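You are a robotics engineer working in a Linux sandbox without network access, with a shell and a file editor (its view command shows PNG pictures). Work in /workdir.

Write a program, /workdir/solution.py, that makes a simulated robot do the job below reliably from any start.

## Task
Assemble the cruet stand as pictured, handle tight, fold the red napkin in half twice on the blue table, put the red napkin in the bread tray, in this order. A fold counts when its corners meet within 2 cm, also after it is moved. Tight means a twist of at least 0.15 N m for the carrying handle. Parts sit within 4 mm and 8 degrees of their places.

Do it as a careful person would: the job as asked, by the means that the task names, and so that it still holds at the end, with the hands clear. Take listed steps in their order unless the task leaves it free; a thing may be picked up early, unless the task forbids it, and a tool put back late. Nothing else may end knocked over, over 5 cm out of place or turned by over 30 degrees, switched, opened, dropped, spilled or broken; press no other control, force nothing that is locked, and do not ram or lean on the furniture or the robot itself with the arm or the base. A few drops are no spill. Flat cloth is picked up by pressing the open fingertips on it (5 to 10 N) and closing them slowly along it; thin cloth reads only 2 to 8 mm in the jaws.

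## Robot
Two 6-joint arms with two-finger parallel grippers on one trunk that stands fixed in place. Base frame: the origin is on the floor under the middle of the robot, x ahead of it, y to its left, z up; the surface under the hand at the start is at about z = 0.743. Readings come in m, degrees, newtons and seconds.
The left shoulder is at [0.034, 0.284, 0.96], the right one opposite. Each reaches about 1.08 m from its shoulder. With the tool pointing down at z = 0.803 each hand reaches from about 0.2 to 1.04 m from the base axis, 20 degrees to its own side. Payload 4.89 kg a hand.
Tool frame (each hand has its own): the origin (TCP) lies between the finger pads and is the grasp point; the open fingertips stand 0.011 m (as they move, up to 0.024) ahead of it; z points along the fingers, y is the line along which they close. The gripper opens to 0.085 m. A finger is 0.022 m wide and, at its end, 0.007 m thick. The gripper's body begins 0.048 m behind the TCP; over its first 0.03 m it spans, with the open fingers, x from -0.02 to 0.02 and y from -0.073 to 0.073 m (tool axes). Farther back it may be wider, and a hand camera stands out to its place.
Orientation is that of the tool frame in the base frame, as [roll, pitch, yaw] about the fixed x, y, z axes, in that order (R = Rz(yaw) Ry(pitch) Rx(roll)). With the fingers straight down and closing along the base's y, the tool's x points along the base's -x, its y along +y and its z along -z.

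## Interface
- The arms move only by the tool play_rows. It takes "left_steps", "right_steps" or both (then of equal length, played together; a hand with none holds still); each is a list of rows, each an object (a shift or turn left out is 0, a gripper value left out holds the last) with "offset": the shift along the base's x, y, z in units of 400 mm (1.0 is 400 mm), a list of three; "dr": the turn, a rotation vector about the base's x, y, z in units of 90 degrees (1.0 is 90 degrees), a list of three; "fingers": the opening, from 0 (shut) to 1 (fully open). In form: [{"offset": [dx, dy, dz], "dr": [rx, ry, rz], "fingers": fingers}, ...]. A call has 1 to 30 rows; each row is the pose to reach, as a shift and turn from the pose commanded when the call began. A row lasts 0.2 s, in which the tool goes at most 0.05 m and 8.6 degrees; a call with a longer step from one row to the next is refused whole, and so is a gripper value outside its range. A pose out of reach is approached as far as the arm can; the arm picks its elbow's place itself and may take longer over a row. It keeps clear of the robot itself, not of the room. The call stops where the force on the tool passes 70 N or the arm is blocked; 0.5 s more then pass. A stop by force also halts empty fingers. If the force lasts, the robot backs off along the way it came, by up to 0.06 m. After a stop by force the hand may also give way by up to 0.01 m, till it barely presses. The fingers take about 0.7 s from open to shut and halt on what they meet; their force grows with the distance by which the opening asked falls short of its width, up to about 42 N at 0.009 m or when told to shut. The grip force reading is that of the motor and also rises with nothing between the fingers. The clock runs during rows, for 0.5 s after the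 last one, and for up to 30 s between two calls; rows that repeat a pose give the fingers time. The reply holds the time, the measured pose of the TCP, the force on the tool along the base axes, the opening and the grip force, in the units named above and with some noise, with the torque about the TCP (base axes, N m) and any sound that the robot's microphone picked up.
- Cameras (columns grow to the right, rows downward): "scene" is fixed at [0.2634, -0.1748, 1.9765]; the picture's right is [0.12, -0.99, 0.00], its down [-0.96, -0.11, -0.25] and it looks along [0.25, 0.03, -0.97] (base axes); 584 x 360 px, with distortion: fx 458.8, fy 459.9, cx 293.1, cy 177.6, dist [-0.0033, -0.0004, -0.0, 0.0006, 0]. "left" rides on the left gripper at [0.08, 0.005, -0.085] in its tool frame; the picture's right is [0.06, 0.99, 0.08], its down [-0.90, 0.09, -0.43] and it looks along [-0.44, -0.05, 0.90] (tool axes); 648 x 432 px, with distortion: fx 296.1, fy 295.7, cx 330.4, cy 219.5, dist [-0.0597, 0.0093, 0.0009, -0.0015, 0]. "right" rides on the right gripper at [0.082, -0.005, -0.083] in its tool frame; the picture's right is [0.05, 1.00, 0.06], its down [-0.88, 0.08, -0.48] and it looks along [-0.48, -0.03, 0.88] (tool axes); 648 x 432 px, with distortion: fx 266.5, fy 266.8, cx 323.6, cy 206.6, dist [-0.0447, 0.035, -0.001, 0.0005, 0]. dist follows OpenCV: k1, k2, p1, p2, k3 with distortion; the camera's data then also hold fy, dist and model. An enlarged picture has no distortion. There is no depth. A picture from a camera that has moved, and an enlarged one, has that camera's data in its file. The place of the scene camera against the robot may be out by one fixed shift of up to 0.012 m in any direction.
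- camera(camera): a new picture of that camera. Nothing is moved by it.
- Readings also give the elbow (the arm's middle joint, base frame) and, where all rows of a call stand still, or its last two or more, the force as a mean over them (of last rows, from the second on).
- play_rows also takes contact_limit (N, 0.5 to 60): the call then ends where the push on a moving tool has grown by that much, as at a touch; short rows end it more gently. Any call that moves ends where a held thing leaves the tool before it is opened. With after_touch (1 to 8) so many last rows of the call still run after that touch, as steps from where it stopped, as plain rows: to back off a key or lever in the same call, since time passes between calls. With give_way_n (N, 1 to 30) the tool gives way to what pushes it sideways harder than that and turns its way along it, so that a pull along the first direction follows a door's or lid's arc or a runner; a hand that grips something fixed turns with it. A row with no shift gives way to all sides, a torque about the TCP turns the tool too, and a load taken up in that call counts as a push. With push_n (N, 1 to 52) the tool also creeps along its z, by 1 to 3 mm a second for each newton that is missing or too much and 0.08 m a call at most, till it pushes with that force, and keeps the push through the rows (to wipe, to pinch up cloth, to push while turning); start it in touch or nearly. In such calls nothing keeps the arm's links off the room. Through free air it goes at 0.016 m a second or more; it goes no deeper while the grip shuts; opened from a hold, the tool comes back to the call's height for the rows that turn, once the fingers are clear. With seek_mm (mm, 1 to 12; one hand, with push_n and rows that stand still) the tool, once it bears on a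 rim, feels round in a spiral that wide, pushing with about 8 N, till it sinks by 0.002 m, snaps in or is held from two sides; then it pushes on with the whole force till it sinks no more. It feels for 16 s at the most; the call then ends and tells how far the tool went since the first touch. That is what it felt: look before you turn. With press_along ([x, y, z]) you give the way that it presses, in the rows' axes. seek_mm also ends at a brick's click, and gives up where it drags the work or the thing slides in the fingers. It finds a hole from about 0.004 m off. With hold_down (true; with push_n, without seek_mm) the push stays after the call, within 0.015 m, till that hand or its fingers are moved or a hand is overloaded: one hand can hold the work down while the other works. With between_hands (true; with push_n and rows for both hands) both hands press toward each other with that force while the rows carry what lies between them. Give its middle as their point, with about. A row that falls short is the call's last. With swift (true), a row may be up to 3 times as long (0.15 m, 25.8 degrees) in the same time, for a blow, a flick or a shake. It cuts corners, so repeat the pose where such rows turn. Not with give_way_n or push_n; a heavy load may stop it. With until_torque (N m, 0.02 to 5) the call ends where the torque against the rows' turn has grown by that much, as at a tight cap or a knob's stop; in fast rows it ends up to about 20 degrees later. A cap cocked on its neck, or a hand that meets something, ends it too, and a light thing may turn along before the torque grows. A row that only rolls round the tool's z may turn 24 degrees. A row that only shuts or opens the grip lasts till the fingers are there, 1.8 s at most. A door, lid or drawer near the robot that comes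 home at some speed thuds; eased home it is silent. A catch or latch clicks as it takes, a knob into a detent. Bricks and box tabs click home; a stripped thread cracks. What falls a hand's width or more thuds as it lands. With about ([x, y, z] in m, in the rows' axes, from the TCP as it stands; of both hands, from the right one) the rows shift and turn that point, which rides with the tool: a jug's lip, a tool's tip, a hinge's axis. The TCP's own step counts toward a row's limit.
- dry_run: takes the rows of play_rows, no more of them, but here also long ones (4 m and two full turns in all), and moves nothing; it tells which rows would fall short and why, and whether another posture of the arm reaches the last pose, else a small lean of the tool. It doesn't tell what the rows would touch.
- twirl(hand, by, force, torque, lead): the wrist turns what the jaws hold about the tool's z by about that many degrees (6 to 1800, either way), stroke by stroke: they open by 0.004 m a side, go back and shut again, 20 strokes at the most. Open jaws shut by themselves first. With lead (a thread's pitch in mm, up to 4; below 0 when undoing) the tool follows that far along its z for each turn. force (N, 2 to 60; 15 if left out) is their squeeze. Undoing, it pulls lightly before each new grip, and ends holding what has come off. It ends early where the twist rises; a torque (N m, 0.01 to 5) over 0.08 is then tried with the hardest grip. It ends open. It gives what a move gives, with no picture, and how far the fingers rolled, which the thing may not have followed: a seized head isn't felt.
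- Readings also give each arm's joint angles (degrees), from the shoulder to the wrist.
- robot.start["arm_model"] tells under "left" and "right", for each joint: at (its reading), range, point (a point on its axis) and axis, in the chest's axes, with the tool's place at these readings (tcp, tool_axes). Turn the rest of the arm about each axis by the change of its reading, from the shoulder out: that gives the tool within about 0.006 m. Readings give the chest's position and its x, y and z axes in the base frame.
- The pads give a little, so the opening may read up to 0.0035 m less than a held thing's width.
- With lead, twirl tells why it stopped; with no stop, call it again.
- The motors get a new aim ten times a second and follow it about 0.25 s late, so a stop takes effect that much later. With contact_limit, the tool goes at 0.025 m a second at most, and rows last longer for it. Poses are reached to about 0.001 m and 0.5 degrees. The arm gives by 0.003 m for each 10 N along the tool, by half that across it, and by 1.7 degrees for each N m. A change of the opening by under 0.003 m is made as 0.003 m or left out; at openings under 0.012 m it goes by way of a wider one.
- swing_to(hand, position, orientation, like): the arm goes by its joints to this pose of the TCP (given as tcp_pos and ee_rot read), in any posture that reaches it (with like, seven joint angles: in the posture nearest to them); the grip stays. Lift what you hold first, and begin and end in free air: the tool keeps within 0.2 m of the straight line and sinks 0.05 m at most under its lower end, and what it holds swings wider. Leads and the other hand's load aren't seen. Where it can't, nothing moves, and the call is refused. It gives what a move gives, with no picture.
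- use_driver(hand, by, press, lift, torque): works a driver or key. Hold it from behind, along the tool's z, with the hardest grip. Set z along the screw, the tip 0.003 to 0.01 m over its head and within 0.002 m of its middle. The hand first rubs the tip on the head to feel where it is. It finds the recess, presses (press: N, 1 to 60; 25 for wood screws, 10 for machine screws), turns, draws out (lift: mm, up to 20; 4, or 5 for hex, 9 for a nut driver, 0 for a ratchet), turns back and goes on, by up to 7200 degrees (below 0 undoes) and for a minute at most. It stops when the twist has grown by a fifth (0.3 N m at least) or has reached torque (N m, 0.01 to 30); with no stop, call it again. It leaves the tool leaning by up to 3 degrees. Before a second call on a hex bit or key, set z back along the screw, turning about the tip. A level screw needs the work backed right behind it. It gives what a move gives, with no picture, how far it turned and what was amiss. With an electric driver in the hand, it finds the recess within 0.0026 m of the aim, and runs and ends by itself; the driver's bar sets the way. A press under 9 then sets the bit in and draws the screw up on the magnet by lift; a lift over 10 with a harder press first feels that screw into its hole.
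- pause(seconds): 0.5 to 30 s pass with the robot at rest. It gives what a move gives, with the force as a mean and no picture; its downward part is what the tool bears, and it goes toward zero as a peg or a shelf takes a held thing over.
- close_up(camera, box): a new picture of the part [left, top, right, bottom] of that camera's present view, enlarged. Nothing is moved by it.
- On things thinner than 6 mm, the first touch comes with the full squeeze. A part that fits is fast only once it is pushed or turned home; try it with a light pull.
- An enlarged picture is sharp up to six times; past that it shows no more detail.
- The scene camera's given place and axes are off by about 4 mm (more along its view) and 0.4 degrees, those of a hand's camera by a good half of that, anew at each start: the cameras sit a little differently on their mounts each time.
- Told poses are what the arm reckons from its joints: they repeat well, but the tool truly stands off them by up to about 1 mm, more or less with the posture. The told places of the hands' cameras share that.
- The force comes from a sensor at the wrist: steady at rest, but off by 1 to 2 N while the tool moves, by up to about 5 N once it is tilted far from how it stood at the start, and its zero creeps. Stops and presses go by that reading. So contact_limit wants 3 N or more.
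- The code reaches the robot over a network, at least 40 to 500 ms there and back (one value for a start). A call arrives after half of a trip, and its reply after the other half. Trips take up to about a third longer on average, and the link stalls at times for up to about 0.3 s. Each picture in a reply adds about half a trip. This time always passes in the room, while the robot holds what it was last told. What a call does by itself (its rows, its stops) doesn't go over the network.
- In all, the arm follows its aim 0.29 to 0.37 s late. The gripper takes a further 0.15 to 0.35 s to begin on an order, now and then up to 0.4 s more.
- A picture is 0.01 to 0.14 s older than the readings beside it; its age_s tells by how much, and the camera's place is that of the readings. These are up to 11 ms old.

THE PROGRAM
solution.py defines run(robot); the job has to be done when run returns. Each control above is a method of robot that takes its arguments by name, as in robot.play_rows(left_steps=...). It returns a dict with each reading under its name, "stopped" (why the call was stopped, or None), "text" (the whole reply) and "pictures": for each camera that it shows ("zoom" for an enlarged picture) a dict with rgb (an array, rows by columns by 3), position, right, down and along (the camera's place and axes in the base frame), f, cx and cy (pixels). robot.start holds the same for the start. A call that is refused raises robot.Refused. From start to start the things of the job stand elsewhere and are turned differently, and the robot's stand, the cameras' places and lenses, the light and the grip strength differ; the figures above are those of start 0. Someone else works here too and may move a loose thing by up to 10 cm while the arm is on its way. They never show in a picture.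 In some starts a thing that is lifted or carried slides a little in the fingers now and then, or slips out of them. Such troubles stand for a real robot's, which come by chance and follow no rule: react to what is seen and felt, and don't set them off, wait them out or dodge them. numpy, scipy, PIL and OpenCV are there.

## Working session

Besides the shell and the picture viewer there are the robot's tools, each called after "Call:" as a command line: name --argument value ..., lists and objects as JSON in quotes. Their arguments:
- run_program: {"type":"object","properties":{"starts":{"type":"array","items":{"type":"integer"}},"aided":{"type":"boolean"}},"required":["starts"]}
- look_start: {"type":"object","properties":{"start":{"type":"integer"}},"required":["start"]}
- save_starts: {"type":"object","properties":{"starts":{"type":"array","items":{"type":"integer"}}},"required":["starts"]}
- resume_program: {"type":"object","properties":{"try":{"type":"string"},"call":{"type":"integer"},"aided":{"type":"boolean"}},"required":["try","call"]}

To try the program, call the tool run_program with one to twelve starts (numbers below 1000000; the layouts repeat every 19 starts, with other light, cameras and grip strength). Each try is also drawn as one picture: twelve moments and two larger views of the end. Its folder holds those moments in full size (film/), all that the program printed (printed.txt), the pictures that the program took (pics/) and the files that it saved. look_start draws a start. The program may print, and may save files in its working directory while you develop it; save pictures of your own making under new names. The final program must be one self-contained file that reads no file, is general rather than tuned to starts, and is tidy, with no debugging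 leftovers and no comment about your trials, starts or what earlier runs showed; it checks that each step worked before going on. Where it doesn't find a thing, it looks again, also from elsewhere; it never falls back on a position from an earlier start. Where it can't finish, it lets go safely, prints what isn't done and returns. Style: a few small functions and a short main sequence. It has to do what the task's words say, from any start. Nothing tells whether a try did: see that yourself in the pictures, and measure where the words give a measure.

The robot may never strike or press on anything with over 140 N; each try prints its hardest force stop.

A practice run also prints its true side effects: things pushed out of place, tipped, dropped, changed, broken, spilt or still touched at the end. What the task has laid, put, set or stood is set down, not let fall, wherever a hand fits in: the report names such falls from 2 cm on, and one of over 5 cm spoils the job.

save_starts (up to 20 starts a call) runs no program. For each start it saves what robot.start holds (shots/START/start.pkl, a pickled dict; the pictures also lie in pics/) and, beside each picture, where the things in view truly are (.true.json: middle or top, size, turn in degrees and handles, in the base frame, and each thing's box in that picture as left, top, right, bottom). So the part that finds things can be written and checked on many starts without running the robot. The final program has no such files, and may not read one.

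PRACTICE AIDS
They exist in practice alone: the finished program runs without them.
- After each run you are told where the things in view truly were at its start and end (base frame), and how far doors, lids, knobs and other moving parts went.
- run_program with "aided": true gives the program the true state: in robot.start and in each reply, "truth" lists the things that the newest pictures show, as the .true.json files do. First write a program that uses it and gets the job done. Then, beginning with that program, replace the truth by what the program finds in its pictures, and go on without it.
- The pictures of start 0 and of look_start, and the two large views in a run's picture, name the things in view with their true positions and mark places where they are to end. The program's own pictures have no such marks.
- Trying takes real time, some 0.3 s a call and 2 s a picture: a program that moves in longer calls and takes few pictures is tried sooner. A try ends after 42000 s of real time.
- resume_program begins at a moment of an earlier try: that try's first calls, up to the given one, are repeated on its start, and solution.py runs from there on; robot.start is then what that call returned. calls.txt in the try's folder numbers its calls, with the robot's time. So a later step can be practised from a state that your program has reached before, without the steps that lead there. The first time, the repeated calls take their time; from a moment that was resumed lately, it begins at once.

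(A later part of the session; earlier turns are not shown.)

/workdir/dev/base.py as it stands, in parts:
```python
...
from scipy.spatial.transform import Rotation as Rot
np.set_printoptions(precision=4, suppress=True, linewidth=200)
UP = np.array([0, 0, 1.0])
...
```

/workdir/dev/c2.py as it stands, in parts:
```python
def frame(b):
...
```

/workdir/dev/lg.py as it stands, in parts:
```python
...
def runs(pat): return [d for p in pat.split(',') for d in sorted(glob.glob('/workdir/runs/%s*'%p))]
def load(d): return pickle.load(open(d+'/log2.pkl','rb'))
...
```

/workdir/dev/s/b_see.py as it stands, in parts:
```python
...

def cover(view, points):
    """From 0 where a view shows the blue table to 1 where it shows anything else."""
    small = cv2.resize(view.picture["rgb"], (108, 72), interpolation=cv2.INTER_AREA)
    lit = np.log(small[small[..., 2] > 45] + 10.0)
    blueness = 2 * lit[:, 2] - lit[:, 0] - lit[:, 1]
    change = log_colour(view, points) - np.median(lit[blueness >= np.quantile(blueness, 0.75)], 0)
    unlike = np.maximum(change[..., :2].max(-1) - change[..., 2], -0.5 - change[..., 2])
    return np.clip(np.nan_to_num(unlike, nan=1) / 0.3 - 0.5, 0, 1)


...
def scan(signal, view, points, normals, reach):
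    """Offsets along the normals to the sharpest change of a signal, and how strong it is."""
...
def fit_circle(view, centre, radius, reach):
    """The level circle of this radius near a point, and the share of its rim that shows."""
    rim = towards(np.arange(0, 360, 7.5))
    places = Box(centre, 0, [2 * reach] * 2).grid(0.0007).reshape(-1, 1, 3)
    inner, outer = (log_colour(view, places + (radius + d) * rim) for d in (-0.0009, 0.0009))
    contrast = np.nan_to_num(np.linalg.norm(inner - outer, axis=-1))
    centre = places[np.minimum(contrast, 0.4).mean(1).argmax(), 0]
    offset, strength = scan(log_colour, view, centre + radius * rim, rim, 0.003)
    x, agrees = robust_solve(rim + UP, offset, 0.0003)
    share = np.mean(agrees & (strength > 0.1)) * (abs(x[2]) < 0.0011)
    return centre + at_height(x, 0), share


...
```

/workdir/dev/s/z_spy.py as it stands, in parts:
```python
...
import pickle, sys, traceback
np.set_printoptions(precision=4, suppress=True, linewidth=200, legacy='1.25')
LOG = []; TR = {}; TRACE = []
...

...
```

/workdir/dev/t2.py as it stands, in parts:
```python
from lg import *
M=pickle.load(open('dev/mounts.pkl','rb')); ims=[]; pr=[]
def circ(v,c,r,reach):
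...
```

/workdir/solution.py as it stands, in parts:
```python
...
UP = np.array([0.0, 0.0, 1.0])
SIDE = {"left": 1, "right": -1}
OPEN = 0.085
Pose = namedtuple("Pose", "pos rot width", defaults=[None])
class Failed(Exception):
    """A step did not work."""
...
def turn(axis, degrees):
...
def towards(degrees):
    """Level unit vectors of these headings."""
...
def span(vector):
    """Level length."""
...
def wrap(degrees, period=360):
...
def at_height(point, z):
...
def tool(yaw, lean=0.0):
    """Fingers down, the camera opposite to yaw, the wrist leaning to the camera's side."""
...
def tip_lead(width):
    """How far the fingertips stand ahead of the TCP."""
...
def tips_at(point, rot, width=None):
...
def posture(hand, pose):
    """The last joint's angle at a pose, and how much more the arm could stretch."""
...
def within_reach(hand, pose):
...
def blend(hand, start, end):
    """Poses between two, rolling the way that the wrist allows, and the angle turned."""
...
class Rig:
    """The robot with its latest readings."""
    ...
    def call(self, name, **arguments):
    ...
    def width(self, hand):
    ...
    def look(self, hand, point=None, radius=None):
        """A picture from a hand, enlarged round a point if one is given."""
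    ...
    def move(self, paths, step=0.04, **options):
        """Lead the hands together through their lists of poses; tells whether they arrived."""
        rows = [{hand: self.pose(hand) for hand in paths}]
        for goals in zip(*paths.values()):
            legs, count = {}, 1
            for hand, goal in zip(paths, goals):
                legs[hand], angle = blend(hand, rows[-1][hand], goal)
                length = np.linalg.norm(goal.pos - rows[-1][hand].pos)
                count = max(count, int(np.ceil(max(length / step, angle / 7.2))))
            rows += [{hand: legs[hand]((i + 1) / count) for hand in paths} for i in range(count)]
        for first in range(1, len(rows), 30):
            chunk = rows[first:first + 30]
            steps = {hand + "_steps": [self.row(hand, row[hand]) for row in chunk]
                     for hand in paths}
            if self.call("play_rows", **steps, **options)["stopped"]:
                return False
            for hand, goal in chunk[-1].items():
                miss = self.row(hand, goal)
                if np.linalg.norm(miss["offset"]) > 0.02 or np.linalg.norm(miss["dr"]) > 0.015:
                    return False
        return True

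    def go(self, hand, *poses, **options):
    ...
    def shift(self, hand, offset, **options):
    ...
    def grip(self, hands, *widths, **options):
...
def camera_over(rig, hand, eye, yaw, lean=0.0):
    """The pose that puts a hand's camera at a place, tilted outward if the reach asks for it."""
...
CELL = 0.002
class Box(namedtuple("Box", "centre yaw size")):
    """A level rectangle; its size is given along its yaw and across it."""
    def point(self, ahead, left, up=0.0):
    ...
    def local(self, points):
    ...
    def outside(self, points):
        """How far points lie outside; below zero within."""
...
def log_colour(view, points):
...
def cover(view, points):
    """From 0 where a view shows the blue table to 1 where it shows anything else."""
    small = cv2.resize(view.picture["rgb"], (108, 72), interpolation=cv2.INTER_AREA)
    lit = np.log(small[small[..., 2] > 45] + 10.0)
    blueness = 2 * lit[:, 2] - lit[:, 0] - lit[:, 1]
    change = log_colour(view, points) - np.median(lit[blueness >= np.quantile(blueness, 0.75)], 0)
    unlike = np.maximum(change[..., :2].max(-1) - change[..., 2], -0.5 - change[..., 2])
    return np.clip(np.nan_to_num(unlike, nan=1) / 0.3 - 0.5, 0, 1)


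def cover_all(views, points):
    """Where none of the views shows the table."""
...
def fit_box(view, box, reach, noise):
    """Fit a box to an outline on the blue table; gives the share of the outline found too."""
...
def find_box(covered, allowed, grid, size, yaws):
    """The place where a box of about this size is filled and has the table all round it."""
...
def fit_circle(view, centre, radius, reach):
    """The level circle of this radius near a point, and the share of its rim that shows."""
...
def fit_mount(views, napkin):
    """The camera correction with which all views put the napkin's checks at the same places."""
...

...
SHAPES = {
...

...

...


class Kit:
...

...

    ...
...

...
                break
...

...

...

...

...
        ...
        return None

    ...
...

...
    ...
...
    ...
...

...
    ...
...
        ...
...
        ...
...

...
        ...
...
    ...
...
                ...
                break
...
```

```bash
cd /workdir && cat > dev/s/c_table.py <<'E'


# ---------------------------------------------------------------- the table

NAPKIN = 0.323
ROUGH_HEIGHT = 0.743


def require(done, complaint):
    if not done:
        raise Failed(complaint)


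def rise(rig, hand, z):
    climb = z - rig.pose(hand).pos[2]
    if climb > 0.005:
        rig.shift(hand, climb * UP)


def park(rig, hand):
    rise(rig, hand, ROUGH_HEIGHT + 0.22)
    rig.go(hand, Pose(np.array([0.48, 0.45 * SIDE[hand], ROUGH_HEIGHT + 0.33]), tool(0)))


def look_down(rig, hand, point, height, radius=None, yaw=0.0, lean=-15.0):
    """A picture with the hand's camera right over a point."""
    pose = camera_over(rig, hand, point + height * UP, yaw, lean)
    rise(rig, hand, min(pose.pos[2], ROUGH_HEIGHT + 0.21))
    rig.go(hand, pose)
    require(np.linalg.norm(rig.pose(hand).pos - pose.pos) < 0.03, "a view cannot be reached")
    return rig.look(hand, point, radius) if radius else rig.look(hand)


def table_outline(covered, grid):
    """The rectangle round the largest blue area, its yaw pointing away from the robot."""
    blue = ndimage.binary_opening(~covered, iterations=2)
    labels, _ = ndimage.label(ndimage.binary_dilation(blue, iterations=8))
    points = grid[blue & (labels == np.bincount(labels[blue], minlength=1).argmax())]
    require(len(points) * CELL ** 2 > 0.1, "the blue table is not in view")
    centre, size, angle = cv2.minAreaRect(np.float32(points[:, :2]))
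    return Box(at_height(centre, grid[0, 0, 2]), wrap(angle, 90), np.sort(size))


def feel_height(rig, hand, point):
    """The height of the surface at a point, by a light touch."""
    rot = tool(0)
    require(rig.go(hand, tips_at(point + 0.22 * UP, rot, 0), tips_at(point + 0.03 * UP, rot, 0)),
            "the way down to the table is blocked")
    rig.call("play_rows", **{hand + "_steps": [{}] * 20}, push_n=5)
    z = rig.pose(hand).pos[2] - tip_lead(0)
    rig.go(hand, tips_at(point + 0.03 * UP, rot), tips_at(point + 0.2 * UP, rot, OPEN))
    return z


def calibrate(rig, hand, napkin):
    """Learn how a hand's camera sits from four views of the napkin."""
    views = [look_down(rig, hand, napkin.centre - 0.05 * towards(yaw), height, None, yaw, lean)
             for yaw, height, lean in ((0, 0.36, -20), (-120, 0.28, 0), (0, 0.28, 0), (120, 0.28, 0))]
    mount = fit_mount(views, napkin)
    if np.linalg.norm(mount[:3]) < 0.015 and np.linalg.norm(mount[3:]) < 0.03:
        rig.mount[hand] = mount


def find_table(rig):
    """The table's top and the napkin on it; calibrates both hand cameras."""
    views = [view for view, _ in rig.first.values()]
    for x, y in ((0.6, 0.24), (0.68, 0.3)):
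        rig.move({hand: [camera_over(rig, hand, np.array([x, y * side, ROUGH_HEIGHT + 0.45]), 0, -18)
                         ._replace(width=OPEN)] for hand, side in SIDE.items()})
        views += [rig.look(hand) for hand in SIDE]
    grid = Box(np.array([0.72, 0, ROUGH_HEIGHT]), 0, (1.0, 1.7)).grid()
    covered = cover_all(views, grid)
    table = table_outline(covered, grid)
    napkin = find_box(covered, table.outside(grid) < -0.1, grid, [NAPKIN] * 2, range(-44, 45, 4))
    park(rig, "left")
    z = feel_height(rig, "right", napkin.centre)
    napkin = napkin._replace(centre=at_height(napkin.centre, z + 0.001))
    calibrate(rig, "right", napkin)
    park(rig, "right")
    calibrate(rig, "left", napkin)
    table = table._replace(centre=at_height(table.centre, z - 0.001), size=table.size + 0.1)
    return table_outline(cover_all(views, table.grid()), table.grid()), napkin
E
cat > dev/s/d_kit.py <<'E'


# ---------------------------------------------------------------- the cruet stand

# At the kit's nominal size: a part's widest radius and the height of that rim, its height,
# where the fingertips end on it, its width there, and the heights of its foot over the
# table where it enters its place and where it is home.
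Shape = namedtuple("Shape", "radius rim height tips width entry home")
SHAPES = {
    "cruet": Shape(0.0228, 0.060, 0.096, 0.077, 0.0238, 0.026, 0.010),
    "handle": Shape(0.0133, 0.118, 0.1275, 0.096, 0.0262, 0.038, 0.029),
    "pot": Shape(0.0165, 0.040, 0.053, 0.026, 0.033, 0.026, 0.010),
    "cork": Shape(0.0103, 0.022, 0.023, 0.014, 0.0206, 0.106, 0.094),
}
STAND_SIZE, STAND_TOP = np.array([0.132, 0.160]), 0.026
SOCKETS = {"cruet": (0.0317, 0.0437, 0.0242), "pot": (-0.0369, 0.0437, 0.0172)}
MOUTH = 0.00685
RED_LIMIT = {"cruet": 0.1, "pot": 0.55}
NAMES = {"cruet": ("oil cruet", "vinegar cruet"), "pot": ("salt pot", "paprika pot")}
HAND = "left"
Part = namedtuple("Part", "name shape foot")


def redness(view, centre, radius):
    colours = log_colour(view, centre + radius * towards(np.arange(0, 360, 15))[None])[0]
    return np.median(np.nan_to_num(colours[:, 0] - colours[:, 1]))


def hand_points(width):
    """Points on the underside of the hand and its camera, in the tool frame."""
    def plate(x, y, z):
        size = (x[1] - x[0], y[1] - y[0])
        xs, ys = (np.linspace(*ends, int(side / 0.012) + 2) for ends, side in zip((x, y), size))
        return np.stack(np.meshgrid(xs, np.r_[ys, -ys], z), -1).reshape(-1, 3)

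    half = width / 2
    return np.vstack([plate((-0.011, 0.011), (half, half + 0.008), [0.024]),
                      plate((-0.014, 0.014), (half, half + 0.017), [-0.014]),
                      plate((-0.02, 0.02), (half, half + 0.03), [-0.03]),
                      plate((-0.02, 0.02), (0, 0.068), [-0.05]),
                      plate((0.04, 0.115), (0, 0.03), [-0.062]),
                      0.038 * towards(np.arange(0, 360, 20)) - 0.078 * UP])


class Kit:
    """What is known of the stand and its parts."""

    def __init__(self, rig, table, napkin):
        self.rig, self.table, self.napkin = rig, table, napkin
        self.z = table.centre[2]
        self.corner = Box(table.point(*table.size * [-0.5, 0.5]), table.yaw, None)
        self.stand = self.scale = self.leaflet = None
        self.sockets, self.loose, self.fitted = {"handle": (0, 0)}, [], []

    def shape(self, kind):
        return Shape(*self.scale * np.array(SHAPES[kind]))

    def place(self, name, height):
        """The point of a part's place at a height over the table."""
        return at_height(self.stand.point(*self.sockets[name][:2]), self.z + height)

    def survey(self, shift=0.0):
        """Look over the table's left half and find the leaflet, the stand and the loose parts."""
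        spots = ((0.08, 0.36), (0.08, 0.17), (0.08, 0), (0.3, 0), (0.3, 0.15), (0.28, 0.33))
        views = [look_down(self.rig, HAND, self.corner.point(ahead + shift, -right - shift), 0.35)
                 for ahead, right in spots]
        grid = Box(self.corner.point(0.25, -0.28, 0.012), self.table.yaw, (0.7, 0.76)).grid()
        covered = cover_all(views, grid)
        ahead, left, _ = np.moveaxis(self.corner.local(grid), -1, 0)
        open_rows = covered[:, abs(left[0] + 0.26) < 0.16].mean(1) < 0.85
        self.leaflet = ahead[open_rows & (ahead[:, 0] < 0.52), 0].max()
        free = (self.napkin.outside(grid) > 0.008) & (self.table.outside(grid) < 0)
        size = STAND_SIZE * (self.scale or 0.97)
        self.measure_stand(find_box(covered, free & (ahead < self.leaflet), grid, size,
                                    range(-90, 90, 6)))
        small = covered & ~ndimage.grey_opening(covered, 33)
        depth = ndimage.distance_transform_edt(small & free & (self.stand.outside(grid) > 0.004))
        self.loose = []
        for _ in range(14):
            if depth.max() * CELL < 0.005:
                break
            spot = grid[np.unravel_index(depth.argmax(), depth.shape)]
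            depth[span(grid - spot) < 0.02] = 0
            part = self.examine(spot)
            if part and all(span(part.foot - other.foot) > 0.015 for other in self.loose):
                self.loose.append(part)
                depth[span(grid - part.foot) < part.shape.radius + 0.008] = 0

    def measure_stand(self, rough):
        """Fit the stand's outline from above; reads its sockets' colours the first time."""
        top = at_height(rough.centre, self.z + STAND_TOP * (self.scale or 1))
        view = look_down(self.rig, HAND, top, 0.3, 0.13)
        stand, share = fit_box(view, rough._replace(centre=top), 0.018, 0.0004)
        scale = stand.size[0] / STAND_SIZE[0]
        require(share > 0.4 and abs(scale - (self.scale or 1)) < (0.02 if self.scale else 0.13),
                "the cruet stand is not found")
        if self.stand is None:
            self.scale, self.stand = scale, self.read_sockets(view, stand, scale)
        self.stand = stand._replace(yaw=self.stand.yaw + wrap(stand.yaw - self.stand.yaw, 180))

    def read_sockets(self, view, stand, scale):
        """Turn the stand's frame to its large sockets, and note which colour is where."""
        def rims(box, kind):
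            ahead, left, radius = scale * np.array(SOCKETS[kind])
            return [(ahead, side * left, radius) for side in (1, -1)]

        stand = max(stand, stand._replace(yaw=stand.yaw + 180), key=lambda box: sum(
            fit_circle(view, box.point(*rim[:2]), rim[2], 0.002)[1]
            for kind in SOCKETS for rim in rims(box, kind)))
        for kind, names in NAMES.items():
            self.sockets.update(zip(names, sorted(rims(stand, kind), key=lambda rim: redness(
                view, stand.point(*rim[:2], -0.015), 0.006))))
        return stand

    def identify(self, view, spot):
        """The upright part that a view from above shows near a spot, if any."""
        for kind in SHAPES:
            shape = self.shape(kind)
            centre, share = fit_circle(view, at_height(spot, self.z + shape.rim), shape.radius, 0.016)
            if share < 0.5:
                continue
            name = kind
            if kind in NAMES:
                name = NAMES[kind][int(redness(view, centre, 0.8 * shape.radius) > RED_LIMIT[kind])]
            if kind == "cruet":
                centre, share = fit_circle(view, at_height(centre, self.z + shape.height),
                                           MOUTH * self.scale, 0.003)
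            if share >= 0.5:
                return Part(name, shape, at_height(centre, self.z))
        return None

    def examine(self, spot, yaw=0.0):
        view = look_down(self.rig, HAND, at_height(spot, self.z + 0.05), 0.27, 0.05, yaw, -10)
        return self.identify(view, spot)

    def clearance(self, points, without=None):
        """How far these points stay from what stands on and beside the table."""
        height = points[:, 2] - self.z
        ahead, left, _ = self.corner.local(points).T
        gaps = [np.maximum(self.stand.outside(points), height - STAND_TOP * self.scale + 0.012),
                np.maximum(self.leaflet - ahead, 0.5 * height - 0.86 * (ahead - self.leaflet) - 0.01),
                np.maximum(0.04 - left, height - 0.06), np.maximum(0.08 - left, height - 0.14)]
        parts = [part for part in self.loose if part is not without]
        parts += [Part(name, shape, self.place(name, shape.home)) for name, shape in self.fitted]
        for _, shape, foot in parts:
            for radius, top in ((shape.radius, shape.rim + 0.012), (shape.width / 2, shape.height)):
                gaps.append(np.maximum(span(points - foot) - radius,
                                       points[:, 2] - foot[2] - min(top, shape.height)))
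        return np.min(gaps)


def grasp_pose(foot, shape, yaw, lean):
    """The pose in which the hand holds a part whose foot is at this place."""
    return tips_at(foot + shape.tips * UP, tool(yaw, lean))


def plan_grasp(kit, part, home):
    """Poses to take a part and to leave it at its home, with the most room round the hand."""
    points = hand_points(part.shape.width + 0.014)

    def rate(pose, hand):
        if not within_reach(HAND, pose._replace(pos=pose.pos + 0.045 * UP)):
            return -1
        return min(kit.clearance(pose.pos + hand @ pose.rot.T, part), 0.015)

    best, yaws = (-np.inf,), np.arange(-170, 180, 10)
    for lean in (0, 12, 24, -12):
        takes, leaves = ([grasp_pose(foot, part.shape, yaw, lean) for yaw in yaws]
                         for foot in (part.foot, home))
        first = np.array([rate(pose, points) for pose in takes])[:, None]
        second = np.array([rate(pose, points[points[:, 2] < 0] if part.name == "cork" else points)
                           for pose in leaves])
        score = (first + second + np.minimum(first, second) - 2e-4 * abs(lean)
                 - 1e-5 * (abs(yaws - yaws[:, None]) + 0.3 * abs(yaws)))
        i, j = np.unravel_index(score.argmax(), score.shape)
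        if score[i, j] > best[0]:
            best = score[i, j], takes[i], leaves[j]
            note = (part.name, lean, yaws[i], yaws[j], first[i], second[j])  # DEV
    print(note)  # DEV
    return best[1:]


def locate(kit, name):
    """A fresh look at a loose part."""
    known = [part for part in kit.loose if part.name == name]
    require(known, f"the {name} is not found")
    part = kit.examine(known[0].foot)
    require(part and part.name == name, f"the {name} is no longer where it was")
    kit.loose = [part if other is known[0] else other for other in kit.loose]
    return part


def raised(pose, by, width=None):
    return Pose(pose.pos + by * UP, pose.rot, width)


def holds(rig, part):
    return abs(rig.width(HAND) + 0.0015 - part.shape.width) < 0.005


def take(kit, part, pose):
    """Grip a standing part; gives its foot in the tool frame."""
    rig, shape = kit.rig, part.shape
    over = shape.height - shape.tips + 0.008
    rig.go(HAND, raised(pose, max(0.18 - shape.tips, over), shape.width + 0.014))
    require(rig.go(HAND, raised(pose, over)) and rig.go(HAND, pose, contact_limit=5),
            f"the way to the {part.name} is blocked")
    now = rig.pose(HAND)
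    rig.grip([HAND], shape.width + 0.006, shape.width + 0.001, shape.width - 0.004, 0)
    require(holds(rig, part), f"the {part.name} is not in the fingers")
    return (part.foot - now.pos) @ now.rot * [1, 0, 1]


def carry(kit, part, start, end):
    """Bring a held part from one pose to another, as low as the things between them allow."""
    between, _ = blend(HAND, start, end)
    ring = part.foot + part.shape.radius * towards(np.arange(0, 360, 30))
    points = np.r_[hand_points(part.shape.width), (ring - start.pos) @ start.rot]
    way = [between(share) for share in np.linspace(0, 1, 25)]
    for z in max(start.pos[2] + 0.04, end.pos[2]) + np.arange(0, 0.2, 0.01):
        if kit.clearance(np.vstack([at_height(p.pos, z) + points @ p.rot.T for p in way]), part) > 0.01:
            break
    print("carry", z - start.pos[2])  # DEV
    kit.rig.go(HAND, *(Pose(at_height(p.pos, z), p.rot) for p in (start, end)), step=0.025)
    require(holds(kit.rig, part) and kit.rig.go(HAND, end), f"the {part.name} did not reach its place")


def aim(rig, foot, target):
    """Shift the hand till the held foot is at the target."""
    now = rig.pose(HAND)
    return rig.shift(HAND, target - now.pos - now.rot @ foot, contact_limit=5, step=0.004)


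def insert(kit, part, foot, home):
    """Lower a held part into its place, feeling for it if it lands on the rim."""
    rig, depth = kit.rig, part.shape.entry - part.shape.home

    def short():
        now = rig.pose(HAND)
        return (now.pos + now.rot @ foot - home)[2]

    aim(rig, foot, home + (depth + 0.004) * UP)
    aim(rig, foot, home)
    print("short", short(), rig.state["left_contact_force"], rig.state["stopped"])  # DEV
    if short() > depth - 0.003:
        rig.call("play_rows", left_steps=[{}] * 5, push_n=10, seek_mm=5)
        print("seek", short(), rig.state["left_contact_force"], rig.state["stopped"])  # DEV
    rig.call("play_rows", left_steps=[{}] * 8, push_n=25 if part.name == "cork" else 8)
    print("pushed", short(), rig.state["left_contact_force"], rig.state["stopped"])  # DEV
    return short() < depth - 0.004


def screw_tight(rig, shape):
    """Turn the handle in long strokes, bearing down so that the stand stays put."""
    for _ in range(8):
        now = rig.pose(HAND)
        rows = [{"dr": [0, 0, -i * 10 / 90]} for i in range(1, 31)
                if posture(HAND, now)[0] + 10 * i < 150]
        reply = rig.call("play_rows", left_steps=rows or [{}], push_n=18, until_torque=0.22)
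        print("stroke", len(rows), reply["left_tcp_pos"], reply["left_moment"], reply["stopped"])  # DEV
        if abs(reply["left_moment"][2]) > 0.22 and reply["stopped"]:
            return
        rig.grip([HAND], shape.width + 0.014)
        back = turn("z", posture(HAND, now)[0] + 155) @ now.rot
        rig.go(HAND, Pose(now.pos, back))
        rig.go(HAND, Pose(now.pos, back))
        rig.grip([HAND], shape.width + 0.003, 0)
    raise Failed("the handle does not get tight")


def release(rig, shape):
    rig.grip([HAND], shape.width + 0.002, shape.width + 0.012)
    rig.shift(HAND, (shape.height - shape.tips + 0.012) * UP, step=0.015)


def press_cork(rig, top):
    """Press on a cork with the shut fingertips."""
    rot = rig.pose(HAND).rot
    rig.grip([HAND], 0)
    rig.go(HAND, tips_at(top + 0.008 * UP, rot), contact_limit=5)
    rig.call("play_rows", left_steps=[{}] * 5, push_n=10)
    print("cork", rig.pose(HAND).pos[2] - 0.024 - top[2])  # DEV
    rig.call("play_rows", left_steps=[{}] * 10, push_n=52)
    print("cork", rig.pose(HAND).pos[2] - 0.024 - top[2], rig.state["left_contact_force"])  # DEV
    rig.shift(HAND, 0.02 * UP, step=0.01)


def fit_part(kit, name, socket):
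    """Take a part and put it home."""
    rig = kit.rig
    kit.measure_stand(kit.stand)
    home = kit.place(socket, kit.shape(name.split()[-1]).home)
    if name == "cork":
        mouth = kit.place(socket, kit.shape("cork").entry)
        mouth, share = fit_circle(look_down(rig, HAND, mouth, 0.22, 0.04), mouth, MOUTH * kit.scale, 0.005)
        require(share > 0.6, f"the {socket}'s mouth is not found")
        home = at_height(mouth, home[2])
    part = locate(kit, name)
    start, end = plan_grasp(kit, part, home)
    foot = take(kit, part, start)
    carry(kit, part, start, raised(end, part.shape.entry - part.shape.home + 0.02))
    rig.look(HAND, at_height(home, kit.z + part.shape.entry + 0.02), 0.06)  # DEV
    require(insert(kit, part, foot, home), f"the {name} does not go in")
    if name == "handle":
        screw_tight(rig, part.shape)
    release(rig, part.shape)
    if name == "cork":
        press_cork(rig, home + part.shape.height * UP)
    kit.loose = [other for other in kit.loose if other is not part]
    kit.fitted.append((socket, part.shape))


def assemble(kit):
    kit.survey()
    print([(p.name, p.foot) for p in kit.loose], kit.stand, kit.leaflet)  # DEV
    steps = [(name, name) for name in ("handle", *NAMES["cruet"], *NAMES["pot"])]
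    for name, socket in steps + [("cork", cruet) for cruet in NAMES["cruet"]]:
        for attempt in range(3):
            try:
                fit_part(kit, name, socket)
                break
            except Failed as trouble:
                print("trouble:", trouble, kit.rig.state["t"], kit.rig.state["stopped"])
                require(attempt < 2, str(trouble))
                kit.rig.grip([HAND], 0.045)
                kit.survey(0.02 * attempt)
E
cat > dev/s/x_main.py <<'E'


def run(robot):
    rig = Rig(robot)
    try:
        table, napkin = find_table(rig)
        kit = Kit(rig, table, napkin)
        assemble(kit)
        kit.measure_stand(kit.stand)
    except Failed as trouble:
        print("Not done:", trouble)
E
cat > dev/mk.sh <<'E'
cd /workdir; cat dev/s/[a-w]_*.py dev/s/${1:-x_main}.py dev/s/z_spy.py > solution.py; python -m pyflakes solution.py 2>/dev/null | head; python -c "import ast;ast.parse(open('solution.py').read())"
E
python - <<'E'
s=open('/workdir/dev/s/z_spy.py').read()
s=s.replace("linewidth=200)","linewidth=200, legacy='1.25')")
s+='''
_OUT = open("out.txt", "w"); _print = print
def print(*a):
    _print("[%d]" % len(TRACE), *a, file=_OUT, flush=True)
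    if str(a[0]).startswith(("trouble", "Not done", "RESULT", "Trying")): _print(*a)
'''
open('/workdir/dev/s/z_spy.py','w').write(s)
E
sh dev/mk.sh
cat > dev/t3.py <<'E'
from lg import *
import lg,time
M=pickle.load(open('dev/mounts.pkl','rb'))
for d in runs('025'):
    L=load(d)['log']; T=L[-1]['truth']; z0=T['blue table'][0]['top'][2]; m=M[d,'left']
    V=[view(l) for l in L if l['tag']=='wide']+[view(l) for l in L[:2]]
    g=Box(np.array([0.72,0,z0]),0,(1.0,1.7)).grid(); cov=cover_all(V,g); tb=table_outline(cov,g)
    nap=find_box(cov,tb.outside(g)<-0.1,g,[NAPKIN]*2,range(-44,45,4))
    S=[view(l,m) for l in L if l['tag']=='survey']; tops=[l for l in L if l['tag'].startswith('top')]; extra=[]
    def ld(rig,h,p,height,radius=None,*a):
        if radius is None: return S.pop(0)
        l=min(tops,key=lambda l:span(l['args'][0]-p)); extra.append(int(1000*span(l['args'][0]-p))); return view(l,m)
    lg.look_down=ld; k=Kit(None,tb,nap); t0=time.time(); k.survey()
    print(d[-2:],tb.centre-T['blue table'][0]['top'],round(tb.yaw-90-T['blue table'][0]['yaw'],1),tb.size,round(k.leaflet,3),round(k.stand.yaw),extra,[p.name[:4] for p in k.loose],[np.sign(v[1]) for v in k.sockets.values()],round(time.time()-t0,1))
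E
python dev/t3.py
```

```text
20 [-0.0005  0.0046  0.    ] -0.2 [0.6316 1.0435] 0.416 -6 [1, 2, 2, 2, 5, 3, 3, 2, 407] ['vine', 'papr', 'salt', 'oil ', 'cork', 'cork', 'hand'] [0, 1.0, -1.0, 1.0, -1.0] 0.8
22 [-0.0049  0.0006  0.    ] 0.2 [0.6141 1.0255] 0.412 -3 [1, 1, 476, 3, 447, 423, 9, 427, 3, 1, 8, 4, 407] ['vine', 'oil ', 'cork', 'cork', 'salt', 'hand'] [0, 1.0, -1.0, -1.0, 1.0] 1.1
27 [-0.0019  0.0051  0.    ] 0.3 [0.6178 1.0333] 0.424 -8 [1, 1, 4, 5, 408, 3, 3, 3, 5] ['vine', 'oil ', 'papr', 'salt', 'cork', 'cork', 'hand'] [0, 1.0, -1.0, 1.0, -1.0] 0.7
30 [-0.0014 -0.0025  0.    ] 0.1 [0.6178 1.0327] 0.418 2 [2, 3, 450, 517, 14, 3, 6, 5, 429, 12, 494, 3, 409] ['oil ', 'vine', 'cork', 'papr', 'cork', 'salt', 'hand'] [0, 1.0, -1.0, 1.0, -1.0] 1.0
32 [0.0031 0.0035 0.    ] 0.3 [0.622  1.0406] 0.412 -6 [2, 381, 5, 4, 364, 1, 395, 10, 5, 5, 347, 367, 2] ['oil ', 'vine', 'papr', 'salt', 'cork', 'cork', 'hand'] [0, 1.0, -1.0, 1.0, -1.0] 1.1
35 [ 0.003  -0.0035  0.    ] 0.3 [0.6222 1.0379] 0.428 4 [3, 421, 434, 407, 403, 4, 8, 3, 385, 448, 1, 2, 417, 5, 386] ['oil ', 'vine', 'cork', 'cork', 'salt'] [0, 1.0, -1.0, 1.0, -1.0] 1.2
36 [ 0.002  -0.0012  0.    ] -0.4 [0.6129 1.0269] 0.416 45 [3, 1, 354, 6, 0, 455, 3, 5, 336, 10, 374, 472, 352, 3] ['vine', 'oil ', 'hand', 'cork', 'cork', 'salt', 'hand'] [0, 1.0, -1.0, 1.0, -1.0] 1.0
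37 [ 0.0017 -0.0016  0.    ] 0.5 [0.6287 1.0397] 0.41 176 [3, 236, 0, 212, 4, 2, 2, 2, 3, 480, 370, 4] ['vine', 'oil ', 'papr', 'salt', 'cork', 'cork', 'hand'] [0, 1.0, -1.0, 1.0, -1.0] 1.0
```

```bash
cd /workdir && cat > dev/t4.py <<'E'
from lg import *
M=pickle.load(open('dev/mounts.pkl','rb')); R={}
for d in runs('025'):
    L=load(d)['log']; T=L[-1]['truth']; z0=T['blue table'][0]['top'][2]; m=M[d,'left']; s=T['cruet stand'][0]['size'][0]/0.16
    for l in L:
        if l['tag'].startswith('top') and 'stand' not in l['tag']:
            v=view(l,m); o=[]
            for k,S in SHAPES.items():
                c,sh=fit_circle(v,at_height(l['args'][0],z0+S.rim*s),S.radius*s,0.016); o.append(int(sh*100))
                if k in l['tag']: rd=redness(v,c,0.8*S.radius*s)
            R.setdefault(l['tag'],[]).append(o+[int(rd*100)])
for k,v in R.items(): print(k,np.min(v,0),np.max(v,0))
E
python dev/t4.py
python - <<'E'
s=open('/workdir/dev/s/b_see.py').read()
s=s.replace('''def cover(view''','''def root_colour(view, points):
    return np.sqrt(view.colours(points)) / 5


def cover(view''',1)
s=s.replace("inner, outer = (log_colour(","inner, outer = (root_colour(").replace("scan(log_colour, view, centre + radius * rim, rim, 0.003)","scan(root_colour, view, centre + radius * rim, rim, 0.003)")
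open('/workdir/dev/s/b_see.py','w').write(s)
E
python dev/t4.py
```

```text
top carrying handle [  6 100   0   0  13] [ 20 100  33  52  38]
top oil cruet [ 50  39  31   0 -54] [ 91  52  41  43 -28]
top vinegar cruet [ 0 37 22  0 31] [93 56 41 41 61]
top salt pot [  0   0 100  18  -1] [ 16  37 100  27  14]
top paprika pot [ 0  0  0  0 91] [ 18  27  85  41 129]
top cork stopper [  0   0   0 100  17] [ 16  20  12 100  36]
top carrying handle [  6 100   0   0  13] [ 25 100  39  52  38]
top oil cruet [ 52  39  29   0 -53] [ 95  50  43  45 -28]
top vinegar cruet [ 0 39 29 10 31] [95 52 41 43 61]
top salt pot [  4   0 100  18  -1] [  8  43 100  25  14]
top paprika pot [ 0  0 66  0 95] [ 14  41  97  43 130]
top cork stopper [  2   0   0 100  17] [ 18  20  18 100  36]
```

```bash
cd /workdir && python - <<'E'
s=open('/workdir/dev/s/b_see.py').read()
s=s.replace("np.minimum(contrast, 0.4)","np.minimum(contrast, 0.25)").replace("radius * rim, rim, 0.003)","radius * rim, rim, 0.002)").replace("(strength > 0.1)) *","(strength > 0.06)) *")
open('/workdir/dev/s/b_see.py','w').write(s)
s=open('/workdir/dev/s/d_kit.py').read()
a=s.index("    def identify("); b=s.index("    def examine(")
s=s[:a]+'''    def find_mouth(self, view, point, reach):
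        """The dark opening of a cruet within its coloured lip, and how surely it shows."""
        centre, share = fit_circle(view, point, MOUTH * self.scale, reach)
        hole, lip = (ring(centre, MOUTH * self.scale * factor) for factor in (0.6, 1.35))
        dark = np.median(log_colour(view, hole).max(-1) - log_colour(view, lip).max(-1)) < -0.2
        return centre, share * dark * (np.median(cover(view, lip)) > 0.5)

    def identify(self, view, spot, reach=0.018):
        """The upright part that a view from above shows with its foot near a spot, if any."""
        fits = {kind: fit_circle(view, spot + self.shape(kind).rim * UP, self.shape(kind).radius, reach)
                for kind in ("handle", "pot", "cork")}
        fits["cruet"] = self.find_mouth(view, spot + self.shape("cruet").height * UP, reach)
        name = kind = max(fits, key=lambda kind: fits[kind][1])
        (centre, share), shape = fits[kind], self.shape(kind)
        if kind in NAMES:
            name = NAMES[kind][int(redness(view, centre, 0.68 * shape.radius) > RED_LIMIT[kind])]
        return Part(name, shape, at_height(centre, spot[2])) if share > 0.55 else None

'''+s[b:]
s=s.replace("return self.identify(view, spot)","return self.identify(view, at_height(spot, self.z))")
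s=s.replace('''def redness(view, centre, radius):
    colours = log_colour(view, centre + radius * towards(np.arange(0, 360, 15))[None])[0]''','''def ring(centre, radius):
    return centre + radius * towards(np.arange(0, 360, 15))[None]


def redness(view, centre, radius):
    colours = log_colour(view, ring(centre, radius))[0]''')
s=s.replace('''    ring = part.foot + part.shape.radius * towards(np.arange(0, 360, 30))
    points = np.r_[hand_points(part.shape.width), (ring - start.pos) @ start.rot]''','''    load = (ring(part.foot, part.shape.radius)[0] - start.pos) @ start.rot
    points = np.r_[hand_points(part.shape.width), load]''')
s=s.replace('''        free = (self.napkin.outside(grid) > 0.008) & (self.table.outside(grid) < 0)
''','''        free = (self.napkin.outside(grid) > 0.008) & (self.table.outside(grid) < 0)
        free &= (ahead < self.leaflet + 0.03) & (left > self.corner.local(self.napkin.centre)[1])
''')
open('/workdir/dev/s/d_kit.py','w').write(s)
E
python dev/t4.py; sed -i 's/\[p.name\[:4\] for p in k.loose\]/[(p.name[:4],round(1000*min(span(p.foot-t["centre"]) for n in T if p.name in n for t in T[n]),1)) for p in k.loose]/; s/tb.centre-T.*tb.size,//' dev/t3.py; python dev/t3.py; sh dev/mk.sh
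```

```text
top carrying handle [ 12 100  29  25  13] [ 22 100  50  54  38]
top oil cruet [ 64  52  27  37 -53] [ 97  62  47 100 -27]
top vinegar cruet [64 41 33 25 31] [100  66  47  56  61]
top salt pot [  4   0 100  20  -1] [ 27  64 100  31  14]
top paprika pot [ 0  0 79  0 95] [ 43  64  97  56 132]
top cork stopper [  4   6   4 100  17] [ 27  41  27 100  36]
20 0.416 -6 [1, 2, 2, 2, 5, 3, 3, 2] [('vine', 0.9), ('papr', 1.0), ('salt', 0.3), ('oil ', 0.1), ('cork', 1.0), ('cork', 1.0), ('hand', 0.9)] [0, 1.0, -1.0, 1.0, -1.0] 1.0
22 0.412 -3 [1, 1, 3, 9, 3, 1, 8, 4] [('vine', 1.3), ('papr', 1.1), ('oil ', 1.4), ('cork', 0.8), ('cork', 1.2), ('salt', 1.2), ('hand', 2.3)] [0, 1.0, -1.0, -1.0, 1.0] 1.0
27 0.424 -8 [1, 1, 4, 5, 3, 3, 3, 5] [('vine', 0.6), ('oil ', 0.3), ('papr', 0.9), ('salt', 0.7), ('cork', 0.4), ('cork', 0.4), ('hand', 0.8)] [0, 1.0, -1.0, 1.0, -1.0] 1.0
30 0.418 2 [2, 3, 14, 3, 6, 5, 12, 3] [('oil ', 0.8), ('vine', 0.7), ('cork', 0.6), ('papr', 0.5), ('cork', 1.1), ('salt', 0.6), ('hand', 0.8)] [0, 1.0, -1.0, 1.0, -1.0] 1.1
32 0.412 -6 [2, 5, 4, 1, 10, 5, 5, 2] [('cork', 72.1), ('cork', 85.9), ('papr', 0.2), ('salt', 0.5), ('cork', 0.2), ('cork', 0.7), ('hand', 0.4)] [0, 1.0, -1.0, 1.0, -1.0] 1.1
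35 0.428 4 [3, 4, 8, 3, 1, 2, 5, 3] [('cork', 150.5), ('cork', 62.8), ('papr', 0.6), ('cork', 0.7), ('cork', 0.9), ('salt', 0.5), ('hand', 0.8)] [0, 1.0, -1.0, 1.0, -1.0] 1.1
36 0.416 45 [3, 1, 6, 0, 3, 5, 10, 3] [('vine', 0.4), ('oil ', 0.3), ('papr', 0.4), ('cork', 0.2), ('cork', 0.5), ('salt', 0.2), ('hand', 0.4)] [0, 1.0, -1.0, 1.0, -1.0] 1.2
37 0.41 176 [3, 0, 4, 2, 2, 2, 3, 4] [('vine', 0.7), ('oil ', 0.6), ('papr', 0.8), ('salt', 0.6), ('cork', 0.2), ('cork', 0.4), ('hand', 0.4)] [0, 1.0, -1.0, 1.0, -1.0] 1.2
```

```bash
cd /workdir && python - <<'E'
s=open('/workdir/dev/s/d_kit.py').read()
s=s.replace("name = kind = max(fits, key=lambda kind: fits[kind][1])",'name = kind = "cruet" if fits["cruet"][1] > 0.55 else max(fits, key=lambda k: fits[k][1])')
open('/workdir/dev/s/d_kit.py','w').write(s)
E
sh dev/mk.sh
```

```text
(no output)
```

Call:
run_program --starts '[38,40,44,56]' --aided true

```text
start 38: the program ran to its end; ended at 300 s after 169 calls; force stops 0; side effects: none; picture: runs/026_start38/film.png
truly, at the start (base frame, m): cruet stand middle [0.725, 0.13, 0.761], turned -89.0 degrees; oil cruet middle [0.518, 0.238, 0.79], turned -88.0 degrees; vinegar cruet middle [0.522, 0.064, 0.79], turned -60.0 degrees; salt pot middle [0.473, 0.335, 0.769], turned -161.0 degrees; paprika pot middle [0.745, 0.257, 0.769], turned -8.0 degrees; cork stopper middle [0.603, 0.098, 0.754], turned -31.0 degrees; cork stopper middle [0.55, 0.143, 0.754], turned 101.0 degrees; carrying handle middle [0.686, 0.255, 0.805], turned -67.0 degrees; red napkin middle [0.599, -0.171, 0.743], its own corners [[0.443, 0.006, 0.744], [0.425, -0.316, 0.744], [0.747, -0.342, 0.744], [0.765, -0.019, 0.744]], 100% lying open; blue table top [0.711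, -0.152, 0.743], turned -93.0 degrees; bread tray inside top [0.647, -0.499, 0.748], turned -109.0 degrees; bread tray middle [0.647, -0.499, 0.756], turned -109.0 degrees; red tape gun middle [0.634, 0.469, 0.772], turned 8.0 degrees
truly, at the end (base frame, m): cruet stand middle [0.727, 0.129, 0.761], turned -74.0 degrees; oil cruet middle [0.518, 0.238, 0.79], turned -88.0 degrees; vinegar cruet middle [0.522, 0.064, 0.79], turned -60.0 degrees; paprika pot middle [0.745, 0.257, 0.769], turned -8.0 degrees; cork stopper middle [0.603, 0.098, 0.754], turned -31.0 degrees; cork stopper middle [0.55, 0.143, 0.754], turned 101.0 degrees; carrying handle middle [0.727, 0.129, 0.831], turned 50.0 degrees; red napkin middle [0.599, -0.171, 0.744], its own corners [[0.443, 0.006, 0.744], [0.425, -0.316, 0.744], [0.747, -0.342, 0.744], [0.765, -0.019, 0.744]], 100% lying open; blue table top [0.711, -0.152, 0.743], turned -93.0 degrees; bread tray inside top [0.647, -0.499, 0.748], turned -109.0 degrees; cruet leaflet middle [0.928, 0.116, 0.874], turned -93.0 degrees; bread tray middle [0.647, -0.499, 0.756], turned -109.0 degrees; address book middle [0.925, 0.452, 0.749], turned -110.0 degrees; red tape gun middle [0.634, 0.469, 0.772], turned 8.0 degrees
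truly, parts that move: brown carton right bottom flap turns from 90 (shut) to 0 (open) degrees: -0 at the start, -0 to -0 on the way, -0 at the end; brown carton back bottom flap turns from 90 (shut) to 0 (open) degrees: 0 at the start, 0 to 0 on the way, 0 at the end; brown carton right wall turns from 90 (shut) to 0 (open) degrees: 2 at the start, 2 to 2 on the way, 2 at the end
trouble: the handle does not get tight 221.1 None
trouble: the handle is not found 259.5 None
trouble: the handle is not found 299.2 None
Not done: the handle is not found

start 40: the program ran to its end; ended at 279 s after 175 calls; force stops 0; side effects: none; picture: runs/026_start40/film.png
truly, at the start (base frame, m): cruet stand middle [0.687, 0.37, 0.769], turned -83.0 degrees; oil cruet middle [0.705, 0.521, 0.798], turned 128.0 degrees; vinegar cruet middle [0.489, 0.511, 0.798], turned 34.0 degrees; salt pot middle [0.565, 0.427, 0.776], turned -132.0 degrees; paprika pot middle [0.548, 0.283, 0.776], turned 109.0 degrees; cork stopper middle [0.488, 0.265, 0.761], turned 48.0 degrees; cork stopper middle [0.562, 0.523, 0.761], turned 104.0 degrees; carrying handle middle [0.631, 0.531, 0.814], turned -127.0 degrees; red napkin middle [0.599, 0.044, 0.75], its own corners [[0.414, 0.19, 0.75], [0.454, -0.131, 0.75], [0.775, -0.097, 0.75], [0.735, 0.224, 0.75]], 100% lying open; blue table top [0.686, 0.081, 0.749], turned -87.0 degrees; bread tray inside top [0.629, -0.26, 0.754], turned -73.0 degrees; bread tray middle [0.629, -0.26, 0.762], turned -73.0 degrees; red tape gun middle [0.525, 0.778, 0.778], turned -19.0 degrees; cruet leaflet middle [0.873, 0.37, 0.881], turned -87.0 degrees
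truly, at the end (base frame, m): 
trouble: the handle does not get tight 205.2 None
trouble: the handle is not found 244.7 None
trouble: the handle is not found 279.1 None
Not done: the handle is not found

start 44: the program ran to its end; ended at 187 s after 154 calls; force stops 0; side effects: none; picture: runs/026_start44/film.png
truly, at the start (base frame, m): cruet stand middle [0.8, 0.176, 0.758], turned -91.0 degrees; oil cruet middle [0.647, 0.33, 0.789], turned 44.0 degrees; vinegar cruet middle [0.603, 0.192, 0.789], turned 32.0 degrees; salt pot middle [0.828, 0.354, 0.766], turned -141.0 degrees; paprika pot middle [0.677, 0.079, 0.766], turned 166.0 degrees; cork stopper middle [0.743, 0.303, 0.75], turned 90.0 degrees; cork stopper middle [0.615, 0.259, 0.75], turned 99.0 degrees; carrying handle middle [0.684, 0.194, 0.806], turned -70.0 degrees; red napkin middle [0.723, -0.11, 0.738], its own corners [[0.56, 0.061, 0.738], [0.554, -0.262, 0.738], [0.877, -0.274, 0.738], [0.882, 0.049, 0.738]], 100% lying open; blue table top [0.807, -0.11, 0.738], turned -90.0 degrees; bread tray inside top [0.686, -0.439, 0.743], turned -91.0 degrees; red tape gun middle [0.66, 0.563, 0.767], turned 8.0 degrees; bread tray middle [0.686, -0.439, 0.751], turned -91.0 degrees; preserve jar middle [0.879, 0.576, 0.795], turned -164.0 degrees
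truly, at the end (base frame, m): cruet stand middle [0.8, 0.176, 0.758], turned -91.0 degrees; oil cruet middle [0.647, 0.33, 0.789], turned 44.0 degrees; vinegar cruet middle [0.603, 0.192, 0.789], turned 32.0 degrees; paprika pot middle [0.677, 0.079, 0.766], turned 166.0 degrees; cork stopper middle [0.743, 0.303, 0.75], turned 90.0 degrees; cork stopper middle [0.615, 0.259, 0.75], turned 99.0 degrees; carrying handle middle [0.684, 0.194, 0.806], turned -70.0 degrees; red napkin middle [0.723, -0.11, 0.738], its own corners [[0.56, 0.061, 0.738], [0.554, -0.262, 0.738], [0.877, -0.274, 0.738], [0.882, 0.049, 0.738]], 100% lying open; blue table top [0.807, -0.11, 0.738], turned -90.0 degrees; bread tray inside top [0.686, -0.439, 0.743], turned -91.0 degrees; cruet leaflet middle [1.007, 0.171, 0.877], turned -89.0 degrees; red tape gun middle [0.66, 0.563, 0.767], turned 8.0 degrees; preserve jar middle [0.879, 0.576, 0.795], turned -164.0 degrees; address book middle [0.992, 0.513, 0.743], turned -44.0 degrees; bread tray middle [0.686, -0.439, 0.751], turned -91.0 degrees
truly, parts that move: brown carton right bottom flap turns from 90 (shut) to 0 (open) degrees: -0 at the start, -0 to -0 on the way, -0 at the end; brown carton back bottom flap turns from 90 (shut) to 0 (open) degrees: 0 at the start, 0 to 0 on the way, 0 at the end; brown carton right wall turns from 90 (shut) to 0 (open) degrees: 2 at the start, 2 to 2 on the way, 2 at the end
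trouble: the handle is not in the fingers 97.9 None
trouble: the handle is no longer where it was 136.6 None
trouble: the handle is not in the fingers 186.6 None
Not done: the handle is not in the fingers

start 56: the program crashed; ended at 80 s after 48 calls; force stops 0; side effects: none; picture: runs/026_start56/film.png
truly, at the start (base frame, m): cruet stand middle [0.811, 0.261, 0.753], turned 86.0 degrees; oil cruet middle [0.925, 0.454, 0.78], turned 138.0 degrees; vinegar cruet middle [0.784, 0.437, 0.78], turned -35.0 degrees; salt pot middle [0.624, 0.268, 0.76], turned -4.0 degrees; paprika pot middle [0.706, 0.268, 0.76], turned 50.0 degrees; cork stopper middle [0.693, 0.35, 0.746], turned -9.0 degrees; cork stopper middle [0.614, 0.385, 0.746], turned 142.0 degrees; carrying handle middle [0.801, 0.39, 0.795], turned -80.0 degrees; red napkin middle [0.792, -0.049, 0.736], its own corners [[0.637, 0.129, 0.736], [0.617, -0.193, 0.736], [0.938, -0.22, 0.736], [0.958, 0.103, 0.736]], 100% lying open; blue table top [0.878, -0.014, 0.736], turned -91.0 degrees; bread tray inside top [0.799, -0.356, 0.74], turned -115.0 degrees; syrup bottle middle [0.633, 0.662, 0.801], turned 96.0 degrees; red tape gun middle [0.773, 0.667, 0.764], turned 40.0 degrees
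truly, at the end (base frame, m): cruet stand middle [0.811, 0.261, 0.753], turned 86.0 degrees; oil cruet middle [0.925, 0.454, 0.78], turned 138.0 degrees; vinegar cruet middle [0.784, 0.437, 0.78], turned -35.0 degrees; salt pot middle [0.624, 0.268, 0.76], turned -4.0 degrees; paprika pot middle [0.706, 0.268, 0.76], turned 50.0 degrees; cork stopper middle [0.693, 0.35, 0.746], turned -9.0 degrees; cork stopper middle [0.614, 0.385, 0.746], turned 142.0 degrees; carrying handle middle [0.801, 0.39, 0.795], turned -80.0 degrees; red napkin middle [0.792, -0.049, 0.736], its own corners [[0.637, 0.129, 0.736], [0.617, -0.193, 0.736], [0.938, -0.22, 0.736], [0.958, 0.103, 0.736]], 100% lying open; blue table top [0.878, -0.014, 0.736], turned -91.0 degrees; bread tray inside top [0.799, -0.356, 0.74], turned -115.0 degrees; cruet leaflet middle [1.072, 0.249, 0.872], turned -94.0 degrees; address book middle [1.068, 0.656, 0.741], turned -50.0 degrees; red tape gun middle [0.773, 0.667, 0.764], turned 40.0 degrees
truly, parts that move: brown carton right wall turns from 90 (shut) to 0 (open) degrees: 2 at the start, 2 to 2 on the way, 2 at the end; brown carton right bottom flap turns from 90 (shut) to 0 (open) degrees: -0 at the start, -0 to -0 on the way, -0 at the end; brown carton back wall turns from 90 (shut) to 0 (open) degrees: 178 at the start, 178 to 178 on the way, 178 at the end
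Traceback (most recent call last):
  File "solution.py", line 810, in run
    try: _run(robot)
         ~~~~^^^^^^^
  File "solution.py", line 778, in run
    assemble(kit)
    ~~~~~~~~^^^^^
  File "solution.py", line 758, in assemble
    kit.survey()
    ~~~~~~~~~~^^
  File "solution.py", line 527, in survey
    part = self.examine(spot)
  File "solution.py", line 577, in examine
    view = look_down(self.rig, HAND, at_height(spot, self.z + 0.05), 0.27, 0.05, yaw, -10)
  File "solution.py", line 387, in look_down
    return rig.look(hand, point, radius) if radius else rig.look(hand)
           ~~~~~~~~^^^^^^^^^^^^^^^^^^^^^
  File "solution.py", line 803, in _l
    v = _look(self, hand, *a, **k); p = dict(v.picture); p["rgb"] = cv2.imencode(".png", p["rgb"])[1]
  File "solution.py", line 167, in look
    picture = self.call("close_up", camera=hand, box=box.tolist())["pictures"]["zoom"]
              ~~~~~~~~~^^^^^^^^^^^^^^^^^^^^^^^^^^^^^^^^^^^^^^^^^^^
  File "solution.py", line 798, in _c
    r = _call(self, name, **k); _note(r)
  File "solution.py", line 140, in call
    reply = getattr(self.robot, name)(**arguments)
Refused: the box must be [left, top, right, bottom]
```

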